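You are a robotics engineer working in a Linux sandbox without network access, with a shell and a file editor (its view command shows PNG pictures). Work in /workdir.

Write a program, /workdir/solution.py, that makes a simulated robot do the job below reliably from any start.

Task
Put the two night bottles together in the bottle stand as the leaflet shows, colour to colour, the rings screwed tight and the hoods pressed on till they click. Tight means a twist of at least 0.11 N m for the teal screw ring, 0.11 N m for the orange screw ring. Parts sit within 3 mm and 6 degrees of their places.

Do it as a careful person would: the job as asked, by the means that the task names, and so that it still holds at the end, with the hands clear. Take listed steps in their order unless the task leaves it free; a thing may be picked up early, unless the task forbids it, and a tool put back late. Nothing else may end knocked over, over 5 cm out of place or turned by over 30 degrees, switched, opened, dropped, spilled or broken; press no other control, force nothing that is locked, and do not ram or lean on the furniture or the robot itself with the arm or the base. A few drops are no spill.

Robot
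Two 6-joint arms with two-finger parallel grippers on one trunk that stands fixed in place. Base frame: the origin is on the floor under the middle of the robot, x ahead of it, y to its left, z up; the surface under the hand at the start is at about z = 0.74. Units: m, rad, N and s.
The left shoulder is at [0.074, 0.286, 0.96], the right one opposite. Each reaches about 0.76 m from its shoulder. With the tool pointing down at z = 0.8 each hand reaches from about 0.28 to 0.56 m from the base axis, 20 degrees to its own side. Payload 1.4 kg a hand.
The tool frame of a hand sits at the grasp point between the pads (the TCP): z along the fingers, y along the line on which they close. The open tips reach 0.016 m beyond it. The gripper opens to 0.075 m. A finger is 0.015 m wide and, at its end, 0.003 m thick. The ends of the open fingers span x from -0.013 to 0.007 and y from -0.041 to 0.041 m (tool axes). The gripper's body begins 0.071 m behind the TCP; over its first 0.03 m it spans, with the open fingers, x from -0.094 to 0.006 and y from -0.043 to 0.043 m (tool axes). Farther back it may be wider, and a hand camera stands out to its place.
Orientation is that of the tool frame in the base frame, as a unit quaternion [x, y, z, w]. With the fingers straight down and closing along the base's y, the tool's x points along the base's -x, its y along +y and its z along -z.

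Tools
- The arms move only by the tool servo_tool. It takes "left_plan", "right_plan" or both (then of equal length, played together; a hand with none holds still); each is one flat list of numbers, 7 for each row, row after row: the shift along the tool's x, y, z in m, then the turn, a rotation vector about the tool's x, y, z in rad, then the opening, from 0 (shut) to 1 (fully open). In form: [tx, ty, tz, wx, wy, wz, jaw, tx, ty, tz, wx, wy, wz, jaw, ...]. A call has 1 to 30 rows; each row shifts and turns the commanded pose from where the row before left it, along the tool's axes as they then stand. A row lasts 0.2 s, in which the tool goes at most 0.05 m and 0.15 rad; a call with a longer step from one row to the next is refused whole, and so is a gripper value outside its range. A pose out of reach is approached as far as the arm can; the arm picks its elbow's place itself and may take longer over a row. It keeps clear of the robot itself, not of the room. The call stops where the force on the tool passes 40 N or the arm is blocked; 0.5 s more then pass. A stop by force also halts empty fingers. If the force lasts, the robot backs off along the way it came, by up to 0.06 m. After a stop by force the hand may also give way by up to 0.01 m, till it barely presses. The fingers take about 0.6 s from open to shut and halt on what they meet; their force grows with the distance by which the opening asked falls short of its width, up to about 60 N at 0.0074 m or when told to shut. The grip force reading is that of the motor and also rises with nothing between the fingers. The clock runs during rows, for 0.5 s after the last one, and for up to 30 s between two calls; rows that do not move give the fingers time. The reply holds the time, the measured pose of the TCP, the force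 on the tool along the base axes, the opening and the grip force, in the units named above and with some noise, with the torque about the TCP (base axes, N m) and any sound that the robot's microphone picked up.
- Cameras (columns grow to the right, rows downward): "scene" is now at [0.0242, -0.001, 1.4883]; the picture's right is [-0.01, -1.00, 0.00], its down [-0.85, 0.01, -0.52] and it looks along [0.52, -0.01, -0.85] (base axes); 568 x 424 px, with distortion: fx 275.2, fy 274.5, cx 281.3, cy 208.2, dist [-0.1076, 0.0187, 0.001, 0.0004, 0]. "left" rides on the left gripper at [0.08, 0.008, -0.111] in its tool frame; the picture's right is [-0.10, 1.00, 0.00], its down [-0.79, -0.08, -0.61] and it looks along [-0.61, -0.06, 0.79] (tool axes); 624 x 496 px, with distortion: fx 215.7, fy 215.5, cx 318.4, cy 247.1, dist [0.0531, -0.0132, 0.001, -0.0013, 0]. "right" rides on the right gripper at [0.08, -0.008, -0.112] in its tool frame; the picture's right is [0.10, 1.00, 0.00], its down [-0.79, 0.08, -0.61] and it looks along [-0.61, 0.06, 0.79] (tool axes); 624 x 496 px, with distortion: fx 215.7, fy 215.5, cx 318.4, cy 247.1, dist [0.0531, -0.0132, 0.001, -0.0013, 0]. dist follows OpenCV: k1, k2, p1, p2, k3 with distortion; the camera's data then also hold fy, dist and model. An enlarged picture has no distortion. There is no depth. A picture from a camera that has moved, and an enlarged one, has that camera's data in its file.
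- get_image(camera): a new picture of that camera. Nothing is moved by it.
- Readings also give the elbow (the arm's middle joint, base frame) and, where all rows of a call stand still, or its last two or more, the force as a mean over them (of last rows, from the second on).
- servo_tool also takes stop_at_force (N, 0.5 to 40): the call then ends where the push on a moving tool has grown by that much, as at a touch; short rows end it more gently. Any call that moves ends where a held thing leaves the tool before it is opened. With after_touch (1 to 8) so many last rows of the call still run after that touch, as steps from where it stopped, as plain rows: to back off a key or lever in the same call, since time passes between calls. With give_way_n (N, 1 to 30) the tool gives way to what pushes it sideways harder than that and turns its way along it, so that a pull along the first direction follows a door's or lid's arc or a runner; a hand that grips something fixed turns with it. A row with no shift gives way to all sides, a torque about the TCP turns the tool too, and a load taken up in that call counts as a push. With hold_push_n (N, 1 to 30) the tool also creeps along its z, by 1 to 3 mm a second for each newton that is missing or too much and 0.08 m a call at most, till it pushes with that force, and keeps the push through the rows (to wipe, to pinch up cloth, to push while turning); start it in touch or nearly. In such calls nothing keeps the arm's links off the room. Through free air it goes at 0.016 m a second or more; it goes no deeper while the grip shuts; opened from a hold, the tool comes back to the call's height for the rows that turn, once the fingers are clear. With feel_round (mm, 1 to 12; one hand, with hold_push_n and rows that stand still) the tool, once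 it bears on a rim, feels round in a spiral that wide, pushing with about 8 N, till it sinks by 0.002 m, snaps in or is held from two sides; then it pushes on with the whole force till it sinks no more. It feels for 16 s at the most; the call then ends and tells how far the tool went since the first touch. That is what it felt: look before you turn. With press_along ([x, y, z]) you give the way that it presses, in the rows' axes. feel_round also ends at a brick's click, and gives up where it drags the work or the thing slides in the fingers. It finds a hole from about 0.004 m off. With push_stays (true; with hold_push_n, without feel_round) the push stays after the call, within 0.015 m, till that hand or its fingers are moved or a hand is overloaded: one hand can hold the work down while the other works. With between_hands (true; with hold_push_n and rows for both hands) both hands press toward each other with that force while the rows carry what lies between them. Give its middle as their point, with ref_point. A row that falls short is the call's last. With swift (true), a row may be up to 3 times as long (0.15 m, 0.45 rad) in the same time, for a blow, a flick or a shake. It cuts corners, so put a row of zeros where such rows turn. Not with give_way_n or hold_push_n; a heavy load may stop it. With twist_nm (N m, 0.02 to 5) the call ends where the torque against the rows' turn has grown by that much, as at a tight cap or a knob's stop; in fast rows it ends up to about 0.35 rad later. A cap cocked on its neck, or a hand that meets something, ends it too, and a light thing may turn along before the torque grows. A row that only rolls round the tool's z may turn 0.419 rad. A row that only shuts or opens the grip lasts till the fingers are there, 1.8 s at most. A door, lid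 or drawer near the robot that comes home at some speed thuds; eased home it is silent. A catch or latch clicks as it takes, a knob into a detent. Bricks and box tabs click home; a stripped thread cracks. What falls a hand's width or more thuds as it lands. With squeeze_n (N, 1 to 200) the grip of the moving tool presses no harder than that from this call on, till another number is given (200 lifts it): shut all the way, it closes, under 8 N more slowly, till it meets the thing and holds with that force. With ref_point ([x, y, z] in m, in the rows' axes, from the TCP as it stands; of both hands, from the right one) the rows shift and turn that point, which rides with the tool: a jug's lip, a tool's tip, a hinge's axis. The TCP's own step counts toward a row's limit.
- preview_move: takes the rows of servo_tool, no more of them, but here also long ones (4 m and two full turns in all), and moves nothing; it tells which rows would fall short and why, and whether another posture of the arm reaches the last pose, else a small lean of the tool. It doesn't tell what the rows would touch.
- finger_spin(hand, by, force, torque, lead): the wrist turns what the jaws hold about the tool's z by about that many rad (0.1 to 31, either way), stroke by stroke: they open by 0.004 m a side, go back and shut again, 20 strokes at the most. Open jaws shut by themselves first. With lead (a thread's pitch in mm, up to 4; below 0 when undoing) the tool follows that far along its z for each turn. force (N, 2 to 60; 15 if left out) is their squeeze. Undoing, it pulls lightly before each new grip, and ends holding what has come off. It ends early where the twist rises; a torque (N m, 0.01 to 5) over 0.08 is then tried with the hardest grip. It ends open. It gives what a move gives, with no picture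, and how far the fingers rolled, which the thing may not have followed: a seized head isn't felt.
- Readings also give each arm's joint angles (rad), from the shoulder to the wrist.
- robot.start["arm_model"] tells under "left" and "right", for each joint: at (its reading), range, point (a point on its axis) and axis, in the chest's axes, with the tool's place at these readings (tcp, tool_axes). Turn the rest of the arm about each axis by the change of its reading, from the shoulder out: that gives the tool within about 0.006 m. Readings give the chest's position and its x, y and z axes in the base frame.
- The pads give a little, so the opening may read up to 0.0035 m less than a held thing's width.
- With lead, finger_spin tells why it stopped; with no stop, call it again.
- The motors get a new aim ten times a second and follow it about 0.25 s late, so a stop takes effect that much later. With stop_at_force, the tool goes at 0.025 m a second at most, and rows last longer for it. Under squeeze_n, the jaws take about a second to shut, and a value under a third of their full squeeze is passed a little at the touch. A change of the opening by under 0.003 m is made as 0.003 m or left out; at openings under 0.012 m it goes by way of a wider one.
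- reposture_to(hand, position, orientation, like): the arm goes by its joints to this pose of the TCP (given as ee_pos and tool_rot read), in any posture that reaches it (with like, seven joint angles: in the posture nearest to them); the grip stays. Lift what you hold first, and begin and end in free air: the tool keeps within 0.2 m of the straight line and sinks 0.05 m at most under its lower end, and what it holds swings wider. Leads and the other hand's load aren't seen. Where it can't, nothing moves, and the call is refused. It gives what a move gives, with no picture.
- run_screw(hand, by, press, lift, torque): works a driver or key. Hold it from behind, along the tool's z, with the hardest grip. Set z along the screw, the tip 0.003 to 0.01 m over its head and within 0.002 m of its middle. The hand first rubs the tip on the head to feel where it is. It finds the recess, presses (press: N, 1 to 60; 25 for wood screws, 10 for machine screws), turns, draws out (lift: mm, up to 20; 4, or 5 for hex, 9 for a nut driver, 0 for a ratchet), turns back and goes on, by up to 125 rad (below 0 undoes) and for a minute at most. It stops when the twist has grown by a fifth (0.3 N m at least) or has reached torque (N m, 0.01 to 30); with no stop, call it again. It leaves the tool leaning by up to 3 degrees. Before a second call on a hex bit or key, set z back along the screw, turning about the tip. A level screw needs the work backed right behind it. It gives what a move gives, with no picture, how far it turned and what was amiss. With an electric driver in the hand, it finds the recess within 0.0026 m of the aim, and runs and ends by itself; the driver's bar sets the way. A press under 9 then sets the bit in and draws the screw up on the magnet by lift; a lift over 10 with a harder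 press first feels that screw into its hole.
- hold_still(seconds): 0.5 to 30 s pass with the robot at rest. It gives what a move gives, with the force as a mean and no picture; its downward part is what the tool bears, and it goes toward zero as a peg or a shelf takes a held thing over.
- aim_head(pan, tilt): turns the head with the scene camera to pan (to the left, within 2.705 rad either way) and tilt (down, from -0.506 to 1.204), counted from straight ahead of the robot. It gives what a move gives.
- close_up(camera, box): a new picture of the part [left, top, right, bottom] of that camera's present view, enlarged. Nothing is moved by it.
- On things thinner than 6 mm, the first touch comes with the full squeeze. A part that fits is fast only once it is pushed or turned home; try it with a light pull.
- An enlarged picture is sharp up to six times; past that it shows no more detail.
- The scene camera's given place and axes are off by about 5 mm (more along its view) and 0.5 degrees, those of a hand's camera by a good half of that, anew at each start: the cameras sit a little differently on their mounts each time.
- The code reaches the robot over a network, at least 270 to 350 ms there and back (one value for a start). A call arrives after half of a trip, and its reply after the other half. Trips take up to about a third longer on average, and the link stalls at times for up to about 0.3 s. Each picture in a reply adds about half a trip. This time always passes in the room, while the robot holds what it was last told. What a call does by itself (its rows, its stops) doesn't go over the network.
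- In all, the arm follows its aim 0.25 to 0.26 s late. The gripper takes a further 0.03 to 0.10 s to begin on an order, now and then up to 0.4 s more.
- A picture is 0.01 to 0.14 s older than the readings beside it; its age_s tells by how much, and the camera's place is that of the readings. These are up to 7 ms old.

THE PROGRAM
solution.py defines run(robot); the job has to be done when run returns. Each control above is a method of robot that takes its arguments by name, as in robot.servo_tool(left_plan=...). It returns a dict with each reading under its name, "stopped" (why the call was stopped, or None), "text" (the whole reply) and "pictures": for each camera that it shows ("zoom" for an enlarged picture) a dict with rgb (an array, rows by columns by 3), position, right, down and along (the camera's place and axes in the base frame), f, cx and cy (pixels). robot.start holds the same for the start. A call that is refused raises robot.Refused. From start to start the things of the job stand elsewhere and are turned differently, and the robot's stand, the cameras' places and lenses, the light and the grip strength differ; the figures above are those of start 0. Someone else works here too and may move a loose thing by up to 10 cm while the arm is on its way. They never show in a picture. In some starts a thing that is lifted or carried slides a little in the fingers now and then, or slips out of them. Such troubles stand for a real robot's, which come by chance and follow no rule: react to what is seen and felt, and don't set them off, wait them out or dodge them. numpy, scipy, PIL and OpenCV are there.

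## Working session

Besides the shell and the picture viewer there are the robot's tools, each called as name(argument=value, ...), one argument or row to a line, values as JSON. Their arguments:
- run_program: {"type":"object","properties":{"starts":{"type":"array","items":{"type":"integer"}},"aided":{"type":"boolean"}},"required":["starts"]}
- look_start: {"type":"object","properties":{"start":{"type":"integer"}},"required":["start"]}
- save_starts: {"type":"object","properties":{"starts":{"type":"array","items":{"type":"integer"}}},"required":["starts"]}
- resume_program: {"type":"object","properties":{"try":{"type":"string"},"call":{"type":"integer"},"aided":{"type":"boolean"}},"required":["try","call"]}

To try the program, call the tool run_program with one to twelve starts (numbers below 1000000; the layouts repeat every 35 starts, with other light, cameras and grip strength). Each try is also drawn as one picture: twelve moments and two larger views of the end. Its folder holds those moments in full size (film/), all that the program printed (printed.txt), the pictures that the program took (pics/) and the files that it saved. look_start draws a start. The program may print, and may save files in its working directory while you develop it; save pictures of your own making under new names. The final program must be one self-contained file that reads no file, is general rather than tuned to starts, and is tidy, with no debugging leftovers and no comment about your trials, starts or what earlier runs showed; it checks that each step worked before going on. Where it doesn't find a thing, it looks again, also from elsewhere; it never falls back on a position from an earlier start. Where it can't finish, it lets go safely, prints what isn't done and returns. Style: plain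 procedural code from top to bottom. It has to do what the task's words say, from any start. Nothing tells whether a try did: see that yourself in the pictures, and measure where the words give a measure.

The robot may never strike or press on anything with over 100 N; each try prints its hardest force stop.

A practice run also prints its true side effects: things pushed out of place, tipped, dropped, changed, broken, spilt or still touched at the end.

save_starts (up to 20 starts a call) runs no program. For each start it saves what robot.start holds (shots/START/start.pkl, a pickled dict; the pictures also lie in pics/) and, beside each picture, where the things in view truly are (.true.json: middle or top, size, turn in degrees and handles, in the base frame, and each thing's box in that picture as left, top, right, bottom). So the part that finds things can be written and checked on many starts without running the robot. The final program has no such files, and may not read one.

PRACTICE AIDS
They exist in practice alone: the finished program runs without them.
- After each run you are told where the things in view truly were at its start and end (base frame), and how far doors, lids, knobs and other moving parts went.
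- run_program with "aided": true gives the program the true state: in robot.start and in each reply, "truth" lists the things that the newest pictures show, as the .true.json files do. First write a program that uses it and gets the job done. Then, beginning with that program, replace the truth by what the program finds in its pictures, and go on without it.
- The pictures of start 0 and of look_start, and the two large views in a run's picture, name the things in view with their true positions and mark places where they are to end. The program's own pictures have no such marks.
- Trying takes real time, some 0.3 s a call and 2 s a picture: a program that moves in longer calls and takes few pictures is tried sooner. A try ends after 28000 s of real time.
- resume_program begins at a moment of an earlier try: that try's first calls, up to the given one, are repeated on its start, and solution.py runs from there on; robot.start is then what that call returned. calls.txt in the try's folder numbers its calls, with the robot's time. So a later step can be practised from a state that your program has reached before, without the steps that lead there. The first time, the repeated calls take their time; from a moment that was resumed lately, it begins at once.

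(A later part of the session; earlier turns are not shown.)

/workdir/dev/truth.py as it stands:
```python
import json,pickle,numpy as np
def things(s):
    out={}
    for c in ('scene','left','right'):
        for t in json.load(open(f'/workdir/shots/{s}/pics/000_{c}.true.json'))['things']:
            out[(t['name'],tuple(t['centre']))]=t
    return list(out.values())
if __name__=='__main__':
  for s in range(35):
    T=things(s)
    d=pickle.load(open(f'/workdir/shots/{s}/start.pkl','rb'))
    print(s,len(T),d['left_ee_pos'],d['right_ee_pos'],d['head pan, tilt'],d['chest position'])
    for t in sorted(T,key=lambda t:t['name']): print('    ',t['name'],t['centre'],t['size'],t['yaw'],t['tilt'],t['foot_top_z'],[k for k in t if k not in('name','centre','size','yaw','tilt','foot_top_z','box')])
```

```bash
cd /workdir; ls -R runs/004_start0; cat runs/004_start0/calls.txt; cat runs/004_start0/pics/*zoom.json | head -c 1500
```

```text
runs/004_start0:
calls.txt
film
film.png
pics
printed.txt
solution.py

runs/004_start0/film:
00_0s.png
01_0s.png
02_0s.png
03_4s.png
04_4s.png
05_4s.png
06_4s.png
07_4s.png
08_4s.png
09_8s.png
10_8s.png
11_8s.png

runs/004_start0/pics:
000_left.json
000_left.png
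000_right.json
000_right.png
000_scene.json
000_scene.png
003_scene.json
003_scene.png
004_zoom.json
004_zoom.png
005_zoom.json
005_zoom.png
006_zoom.json
006_zoom.png
007_zoom.json
007_zoom.png
008_zoom.json
008_zoom.png
009_zoom.json
009_zoom.png
010_zoom.json
010_zoom.png
011_zoom.json
011_zoom.png
012_zoom.json
012_zoom.png
1 1.9 s reposture_to
2 3.5 s reposture_to
3 3.8 s get_image
4 4.2 s close_up
5 4.7 s close_up
6 5.2 s close_up
7 5.6 s close_up
8 6.1 s close_up
9 6.6 s close_up
10 7.1 s close_up
11 7.6 s close_up
12 8.1 s close_up
{"position": [0.0242, -0.001, 1.4883], "right": [-0.013, -0.9999, 0.0], "down": [-0.8521, 0.0111, -0.5232], "along": [0.5232, -0.0068, -0.8522], "f": 938.1, "cx": 279.8, "cy": 586.6, "age_s": 0.046}{"position": [0.0242, -0.001, 1.4883], "right": [-0.013, -0.9999, 0.0], "down": [-0.8521, 0.0111, -0.5232], "along": [0.5232, -0.0068, -0.8522], "f": 1752.9, "cx": 476.4, "cy": 1057.6, "age_s": 0.025}{"position": [0.0242, -0.001, 1.4883], "right": [-0.013, -0.9999, 0.0], "down": [-0.8521, 0.0111, -0.5232], "along": [0.5232, -0.0068, -0.8522], "f": 1752.9, "cx": 76.1, "cy": 1057.6, "age_s": 0.041}{"position": [0.0242, -0.001, 1.4883], "right": [-0.013, -0.9999, 0.0], "down": [-0.8521, 0.0111, -0.5232], "along": [0.5232, -0.0068, -0.8522], "f": 1850.1, "cx": 482.5, "cy": 747.6, "age_s": 0.046}{"position": [0.0242, -0.001, 1.4883], "right": [-0.013, -0.9999, 0.0], "down": [-0.8521, 0.0111, -0.5232], "along": [0.5232, -0.0068, -0.8522], "f": 1850.1, "cx": 69.1, "cy": 747.6, "age_s": 0.022}{"position": [0.0242, -0.001, 1.4883], "right": [-0.013, -0.9999, 0.0], "down": [-0.8521, 0.0111, -0.5232], "along": [0.5232, -0.0068, -0.8522], "f": 658.8, "cx": 223.3, "cy": 219.0, "age_s": 0.044}{"position": [0.0242, -0.001, 1.4883], "right": [-0.013, -0.9999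, 0.0], "down": [-0.8521, 0.0111, -0.5232], "along": [0.5232, -0.0068, -0.8522], "f": 1518.0, "cx": 122.5, "cy": 383.3, "age_s": 0.023}{"position": [0.0242, -0.001, 1.4883], "right": [-0.013, -0.9999, 0.0], "down": [-0.8521, 0.0111, -0.5232], "
```

View /workdir/runs/004_start0/film.png

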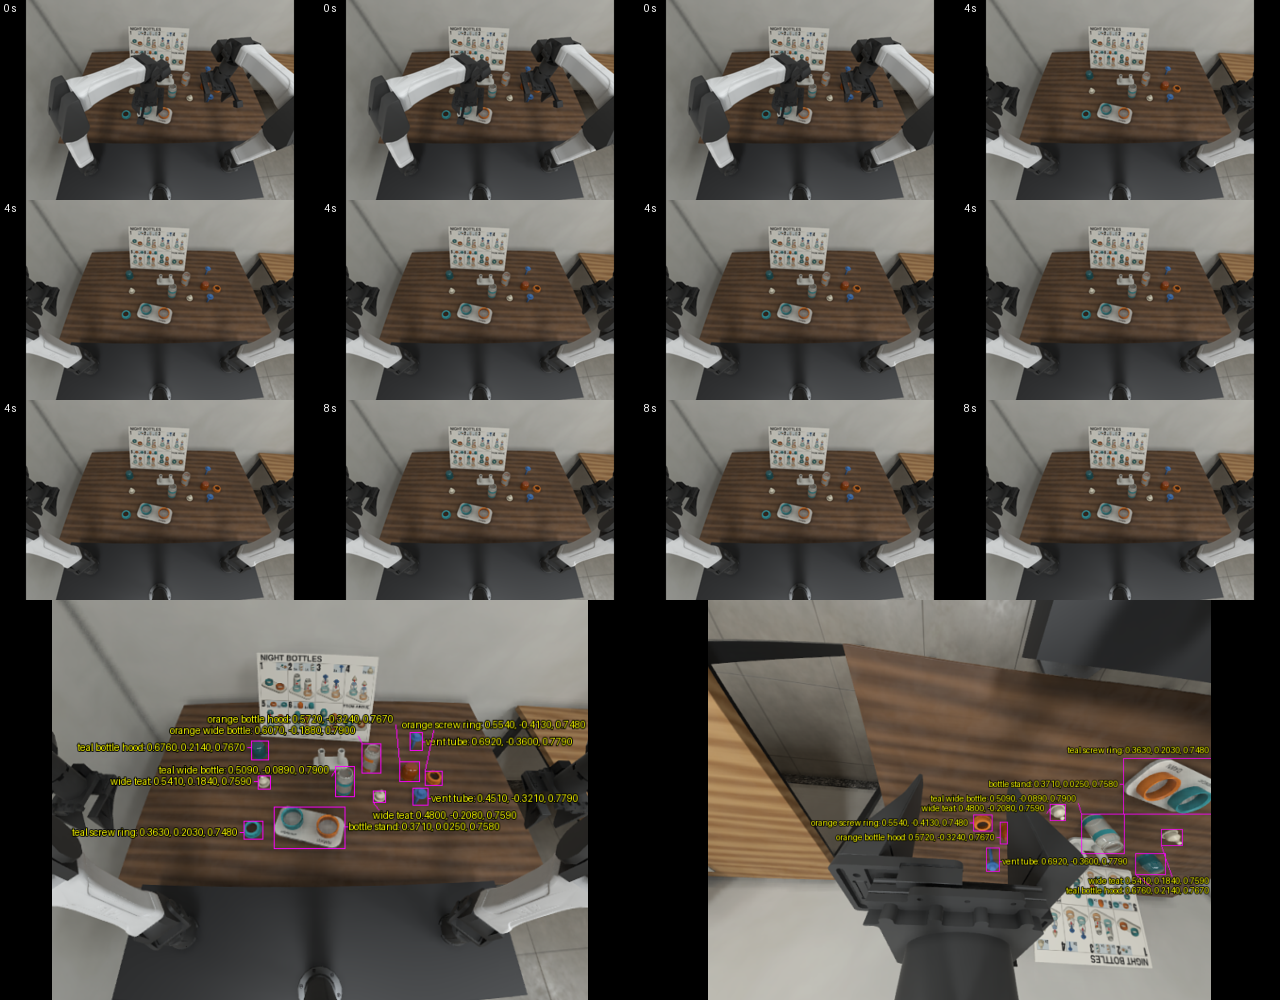

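View /workdir/runs/004_start0/pics/004_zoom.png

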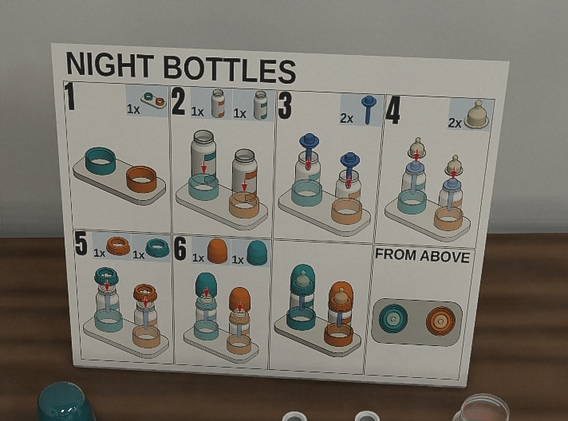

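```bash
cd /workdir; cat > dev/mont.py <<'EOF'
import sys,cv2,numpy as np
def mont(files,out,cols=2,scale=1.0,label=True):
    ims=[cv2.imread(f) if isinstance(f,str) else f for f in files]
    ims=[cv2.resize(i,None,fx=scale,fy=scale,interpolation=cv2.INTER_CUBIC if scale>1 else cv2.INTER_AREA) for i in ims]
    h=max(i.shape[0] for i in ims); w=max(i.shape[1] for i in ims)
    rows=(len(ims)+cols-1)//cols
    M=np.zeros((rows*h,cols*w,3),np.uint8)
    for k,i in enumerate(ims):
        r,c=divmod(k,cols); M[r*h:r*h+i.shape[0],c*w:c*w+i.shape[1]]=i
        if label and isinstance(files[k],str): cv2.putText(M,files[k].split('/')[-1][:-4],(c*w+3,r*h+12),0,0.4,(0,255,255),1)
    cv2.imwrite(out,M)
if __name__=='__main__':
    mont(sys.argv[4:],sys.argv[1],int(sys.argv[2]),float(sys.argv[3]))
EOF
mkdir -p v; P=runs/004_start0/pics; python3 dev/mont.py v/a.png 2 1.3 $P/005_zoom.png $P/006_zoom.png $P/007_zoom.png $P/008_zoom.png;  python3 dev/mont.py v/b.png 2 1.2 $P/009_zoom.png $P/010_zoom.png $P/011_zoom.png $P/012_zoom.png
```

```text
(no output)
```

View /workdir/v/a.png

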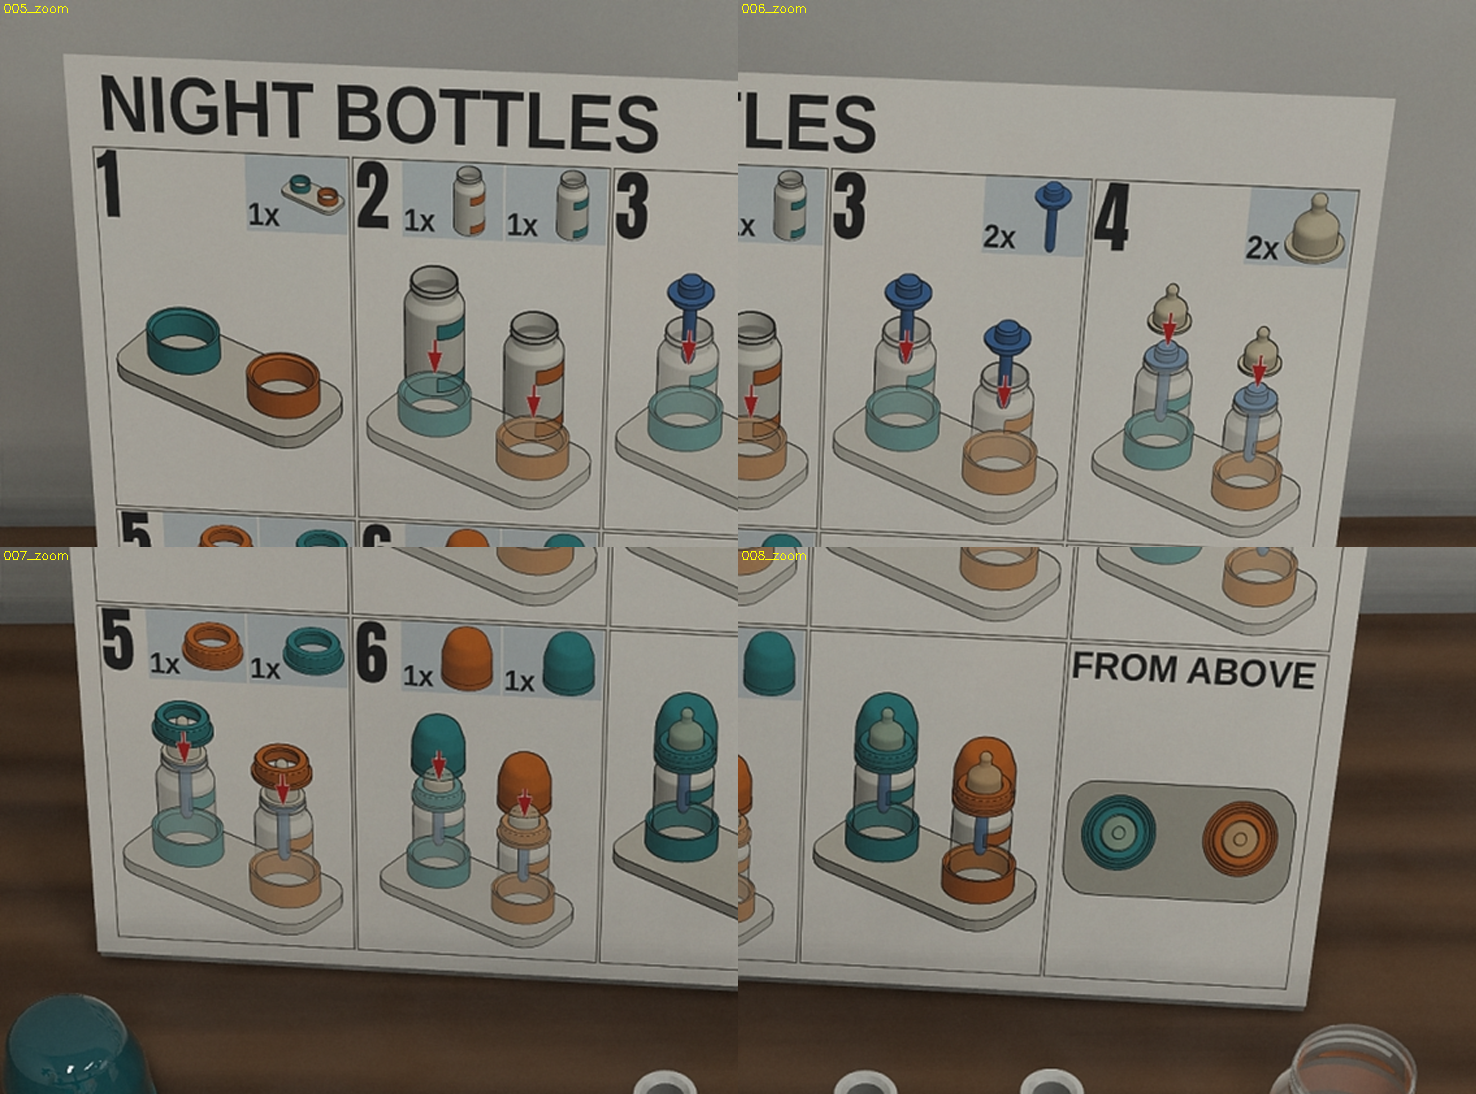

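View /workdir/v/b.png

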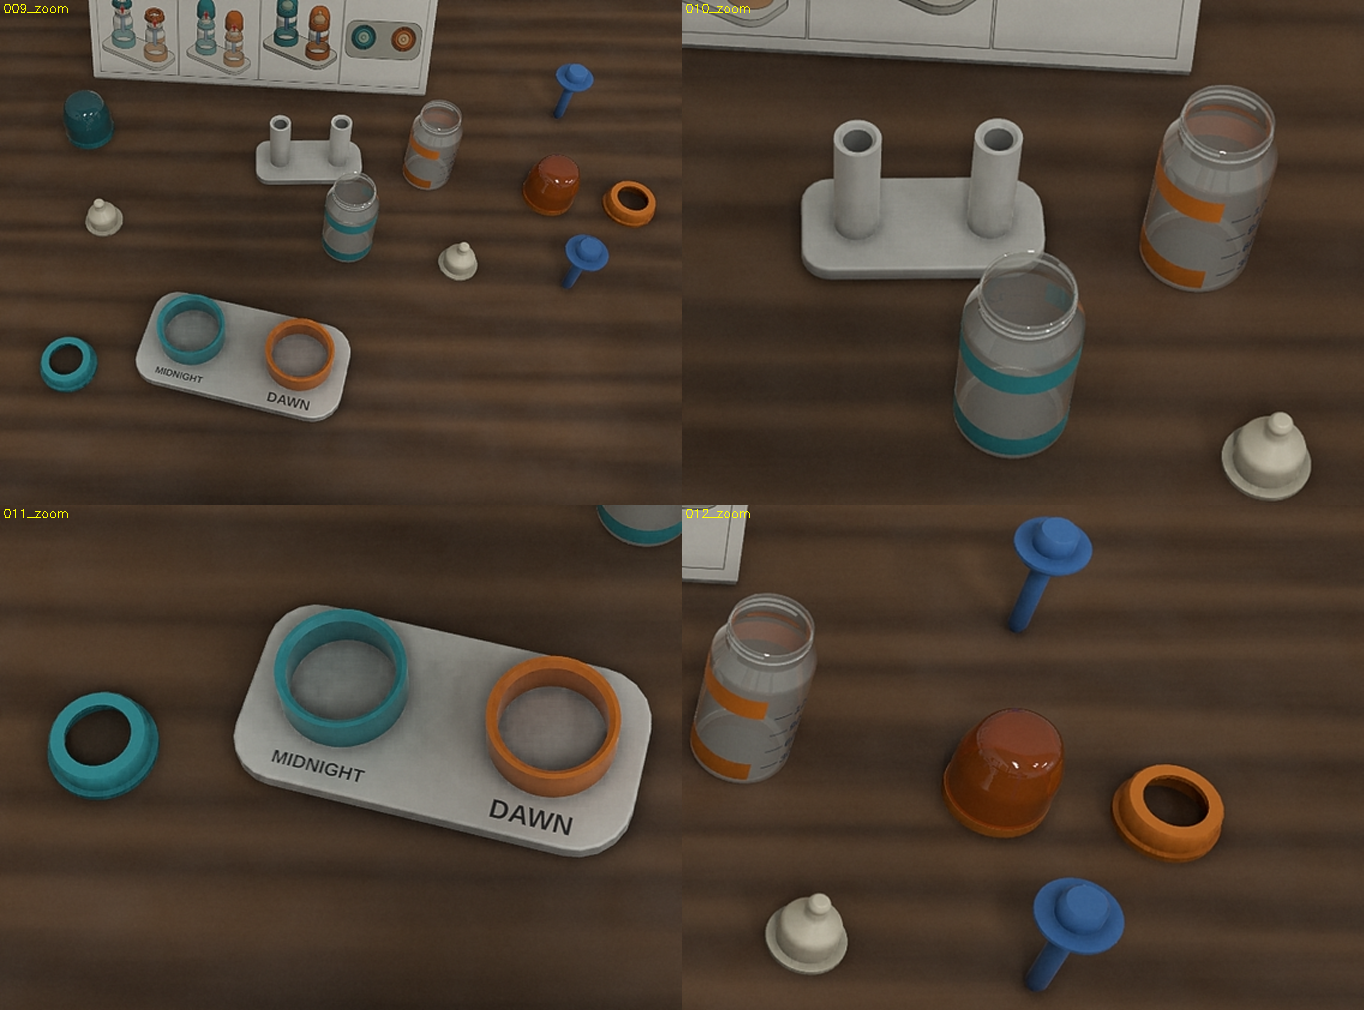

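```bash
cd /workdir; cat > dev/lay.py <<'EOF'
import sys; sys.path.insert(0,'dev')
from truth import *
import cv2
for s in range(35):
    T=things(s)
    st=[t for t in T if t['name']=='bottle stand'][0]
    odd=[(t['name'],t['centre'],t['tilt'],t['yaw']) for t in T if t['tilt']!=0 or abs(t['foot_top_z'][0]-0.74)>0.0015]
    h=[(t['centre'][:2],t['yaw']) for t in T if t['name']=='tube holder']
    print(s,len(T),'stand',st['centre'][:2],st['yaw'],'holder',h,odd)
allt=[t for s in range(35) for t in things(s)]
for n in sorted(set(t['name'] for t in allt)):
    c=np.array([t['centre'] for t in allt if t['name']==n]); print(n,len(c),c.min(0),c.max(0),set(tuple(t['size']) for t in allt if t['name']==n))
# plot
S=330
ims=[]
for s in range(35):
    im=np.full((int(0.62*S),int(1.2*S),3),40,np.uint8)
    def P(x,y): return (int((0.6-y)*S),int((0.8-x)*S))
    for t in things(s):
        n=t['name'];c=t['centre']
        col=(160,160,0) if 'teal' in n else (0,120,255) if 'orange' in n else (255,80,40) if 'vent' in n else (200,230,240) if 'teat' in n else (200,200,200)
        if 'stand' in n or 'holder' in n:
            a=np.radians(t['yaw']);u=np.array([np.cos(a),np.sin(a)]);v=np.array([-u[1],u[0]])
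            pts=[P(*(np.array(c[:2])+i*u*t['size'][0]/2+j*v*t['size'][1]/2)) for i,j in((1,1),(1,-1),(-1,-1),(-1,1))]
            cv2.polylines(im,[np.array(pts)],True,col)
            if 'stand' in n:
                cv2.circle(im,P(*(np.array(c[:2])+u*0.055)),4,(0,120,255),-1)
        else:
            cv2.circle(im,P(*c[:2]),int(t['size'][0]/2*S),col,-1 if 'ring' not in n else 2)
            cv2.putText(im,{'bottle':'B','hood':'H','ring':'','tube':'x' if t['tilt'] else '','teat':''}[n.split()[-1]],(P(*c[:2])[0]-4,P(*c[:2])[1]+4),0,0.4,(0,0,0) if 'vent' not in n else (255,255,255),1)
    cv2.putText(im,str(s),(3,14),0,0.5,(255,255,255),1)
    cv2.rectangle(im,(0,0),(im.shape[1]-1,im.shape[0]-1),(90,90,90))
    ims.append(im)
from mont import mont
mont(ims,'v/lay.png',5)
EOF
python3 dev/lay.py
```

```text
0 12 stand [0.371, 0.025] -105.0 holder [([0.62, -0.05], -90.0)] []
1 12 stand [0.366, 0.061] -23.0 holder [([0.57, 0.05], -90.0)] []
2 12 stand [0.504, 0.1] -90.0 holder [([0.62, 0.1], -90.0)] []
3 12 stand [0.38, -0.068] 23.0 holder [([0.62, -0.05], -90.0)] []
4 11 stand [0.446, 0.119] 25.0 holder [] []
5 11 stand [0.408, -0.045] 5.0 holder [] [('vent tube', [0.357, 0.263, 0.754], 76, 3.0)]
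6 11 stand [0.335, -0.059] 94.0 holder [] []
7 12 stand [0.415, 0.144] -104.0 holder [([0.594, 0.176], -103.0)] [('vent tube', [0.636, 0.17, 0.759], 67, -87.0)]
8 12 stand [0.386, -0.058] 68.0 holder [([0.575, -0.006], -94.0)] []
9 11 stand [0.387, 0.049] 8.0 holder [] [('vent tube', [0.259, 0.257, 0.775], 136, -53.0)]
10 12 stand [0.329, 0.048] 174.0 holder [([0.57, 0.05], -90.0)] []
11 12 stand [0.39, 0.107] 9.0 holder [([0.577, 0.041], -94.0)] [('vent tube', [0.616, 0.033, 0.759], 67, -100.0)]
12 12 stand [0.416, 0.015] 2.0 holder [([0.62, 0.0], -90.0)] []
13 12 stand [0.398, -0.116] 180.0 holder [([0.57, -0.05], -90.0)] []
14 11 stand [0.34, 0.022] -37.0 holder [] []
15 12 stand [0.511, 0.097] -91.0 holder [([0.62, 0.1], -90.0)] []
16 11 stand [0.489, -0.048] -12.0 holder [] []
17 12 stand [0.518, 0.042] -89.0 holder [([0.62, 0.05], -90.0)] []
18 11 stand [0.377, 0.006] -146.0 holder [] []
19 12 stand [0.404, 0.012] 98.0 holder [([0.576, 0.103], -98.0)] [('vent tube', [0.646, 0.031, 0.754], 76, 36.0)]
20 12 stand [0.364, 0.185] -180.0 holder [([0.57, 0.15], -90.0)] []
21 12 stand [0.304, -0.018] -90.0 holder [([0.521, 0.112], -81.0)] []
22 11 stand [0.406, 0.069] 179.0 holder [] [('vent tube', [0.569, -0.108, 0.754], 76, 93.0)]
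23 12 stand [0.454, 0.05] -90.0 holder [([0.571, 0.04], -88.0)] []
24 12 stand [0.454, -0.05] -90.0 holder [([0.57, -0.05], -90.0)] []
25 11 stand [0.335, 0.131] 59.0 holder [] []
26 11 stand [0.504, 0.1] -90.0 holder [] [('vent tube', [0.592, 0.1, 0.754], 76, 59.0)]
27 11 stand [0.366, -0.088] -179.0 holder [] []
28 11 stand [0.31, 0.098] 31.0 holder [] [('vent tube', [0.38, -0.182, 0.754], 76, 15.0)]
29 13 stand [0.416, 0.028] 7.0 holder [([0.57, 0.05], -90.0)] []
30 12 stand [0.504, 0.0] -90.0 holder [([0.62, 0.0], -90.0)] []
31 12 stand [0.454, 0.1] -90.0 holder [([0.57, 0.1], -90.0)] []
32 12 stand [0.454, 0.15] -90.0 holder [([0.57, 0.15], -90.0)] []
33 11 stand [0.419, 0.052] 0.0 holder [] []
34 13 stand [0.432, 0.064] -87.0 holder [([0.565, 0.09], -60.0)] [('vent tube', [0.515, 0.037, 0.754], 76, 176.0)]
bottle stand 35 [ 0.304 -0.116  0.758] [0.518 0.185 0.758] {(0.21, 0.104, 0.036)}
leaflet 2 [0.729 0.043 0.873] [0.769 0.11  0.873] {(0.42, 0.193, 0.265)}
orange bottle hood 35 [ 0.307 -0.324  0.767] [ 0.718 -0.023  0.767] {(0.058, 0.058, 0.054)}
orange screw ring 35 [ 0.305 -0.421  0.748] [ 0.711 -0.036  0.748] {(0.057, 0.057, 0.017)}
orange wide bottle 35 [ 0.263 -0.351  0.79 ] [0.644 0.076 0.79 ] {(0.055, 0.055, 0.1)}
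teal bottle hood 35 [0.266 0.14  0.767] [0.716 0.486 0.767] {(0.058, 0.058, 0.054)}
teal screw ring 35 [0.301 0.066 0.748] [0.756 0.49  0.748] {(0.057, 0.057, 0.017)}
teal wide bottle 35 [ 0.301 -0.089  0.79 ] [0.691 0.41  0.79 ] {(0.055, 0.055, 0.1)}
tube holder 22 [ 0.521 -0.05   0.777] [0.62  0.176 0.777] {(0.124, 0.06, 0.074)}
vent tube 70 [ 0.259 -0.393  0.754] [0.692 0.447 0.779] {(0.042, 0.042, 0.079)}
wide teat 70 [ 0.28  -0.374  0.759] [0.712 0.479 0.759] {(0.042, 0.042, 0.038)}Traceback (most recent call last):
  File "/workdir/dev/lay.py", line 30, in <module>
    cv2.putText(im,{'bottle':'B','hood':'H','ring':'','tube':'x' if t['tilt'] else '','teat':''}[n.split()[-1]],(P(*c[:2])[0]-4,P(*c[:2])[1]+4),0,0.4,(0,0,0) if 'vent' not in n else (255,255,255),1)
                   ~~~~~~~~~~~~~~~~~~~~~~~~~~~~~~~~~~~~~~~~~~~~~~~~~~~~~~~~~~~~~~~~~~~~~~~~~~~~~^^^^^^^^^^^^^^^
KeyError: 'leaflet'
```

View /workdir/v/lay.png

```text
The path /workdir/v/lay.png does not exist. Please provide a valid path.
```

```bash
cd /workdir; sed -i "s/if 'stand' in n or 'holder' in n:/if 'stand' in n or 'holder' in n or 'leaflet' in n:/" dev/lay.py; python3 dev/lay.py >/dev/null; grep -o '{"name": "leaflet[^}]*}' shots/*/pics/*.true.json
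```

```text
shots/29/pics/000_left.true.json:{"name": "leaflet", "centre": [0.729, 0.043, 0.873], "size": [0.42, 0.193, 0.265], "yaw": -87.0, "tilt": 0, "foot_top_z": [0.74, 1.005], "box": [208, 284, 442, 470]}
shots/29/pics/000_right.true.json:{"name": "leaflet", "centre": [0.729, 0.043, 0.873], "size": [0.42, 0.193, 0.265], "yaw": -87.0, "tilt": 0, "foot_top_z": [0.74, 1.005], "box": [422, 319, 634, 478]}
shots/29/pics/000_scene.true.json:{"name": "leaflet", "centre": [0.729, 0.043, 0.873], "size": [0.42, 0.193, 0.265], "yaw": -87.0, "tilt": 0, "foot_top_z": [0.74, 1.005], "box": [257, 13, 413, 131]}
shots/34/pics/000_left.true.json:{"name": "leaflet", "centre": [0.769, 0.11, 0.873], "size": [0.42, 0.193, 0.265], "yaw": -91.0, "tilt": 0, "foot_top_z": [0.74, 1.005], "box": [171, 297, 417, 495]}
shots/34/pics/000_right.true.json:{"name": "leaflet", "centre": [0.769, 0.11, 0.873], "size": [0.42, 0.193, 0.265], "yaw": -91.0, "tilt": 0, "foot_top_z": [0.74, 1.005], "box": [306, 303, 495, 493]}
shots/34/pics/000_scene.true.json:{"name": "leaflet", "centre": [0.769, 0.11, 0.873], "size": [0.42, 0.193, 0.265], "yaw": -91.0, "tilt": 0, "foot_top_z": [0.74, 1.005], "box": [210, 40, 368, 159]}
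```

View /workdir/v/lay.png

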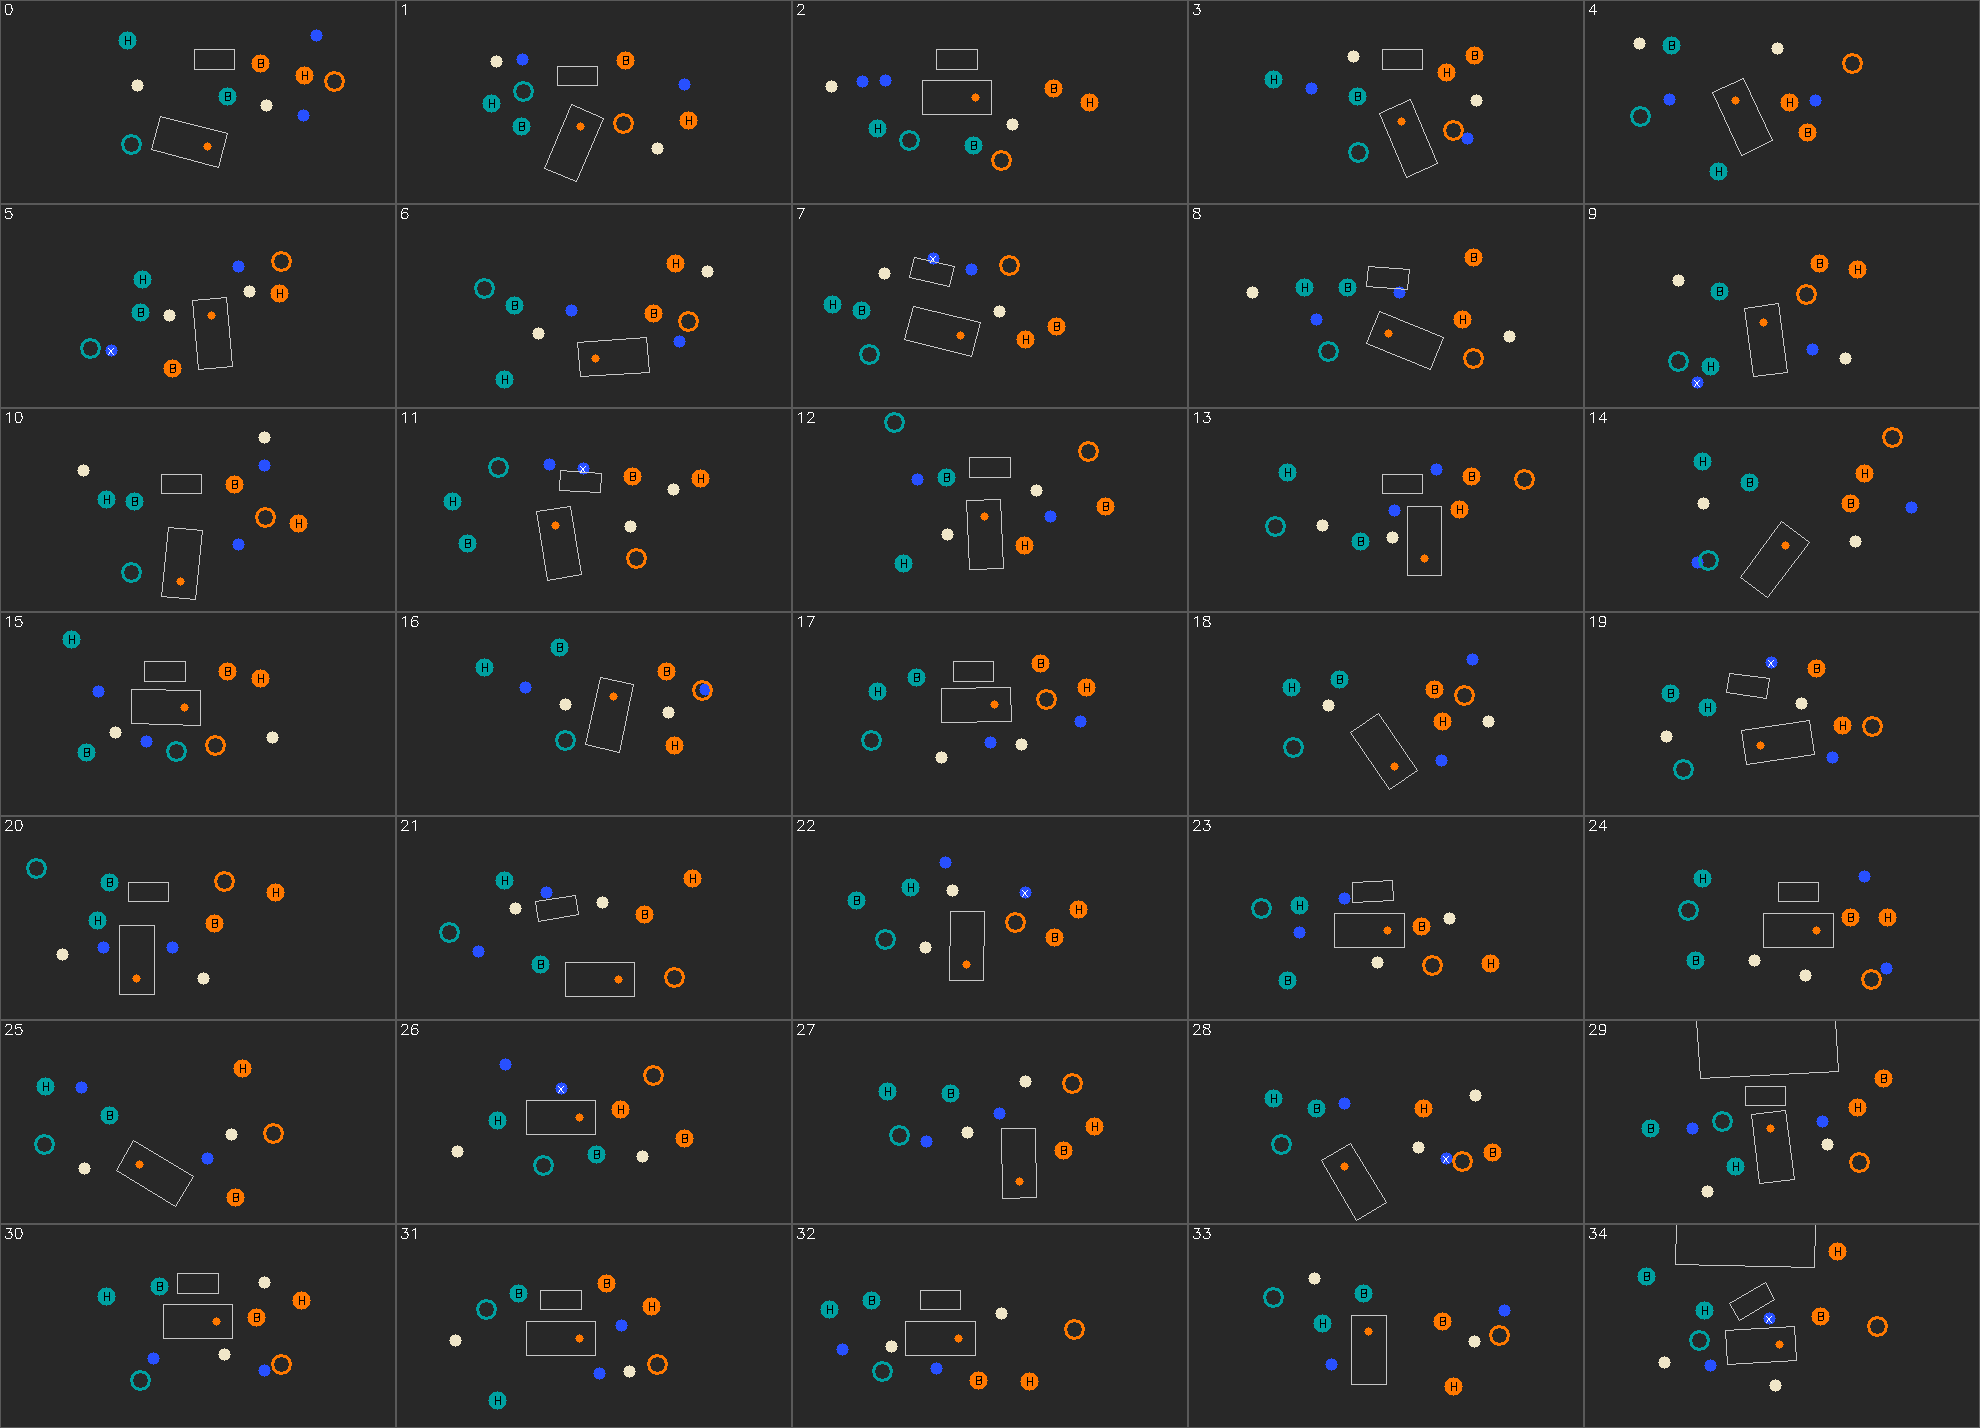

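```bash
cd /workdir; python3 dev/mont.py v/a.png 6 0.58 $(for s in $(seq 0 34); do echo shots/$s/pics/000_scene.png; done)
```

```text
(no output)
```

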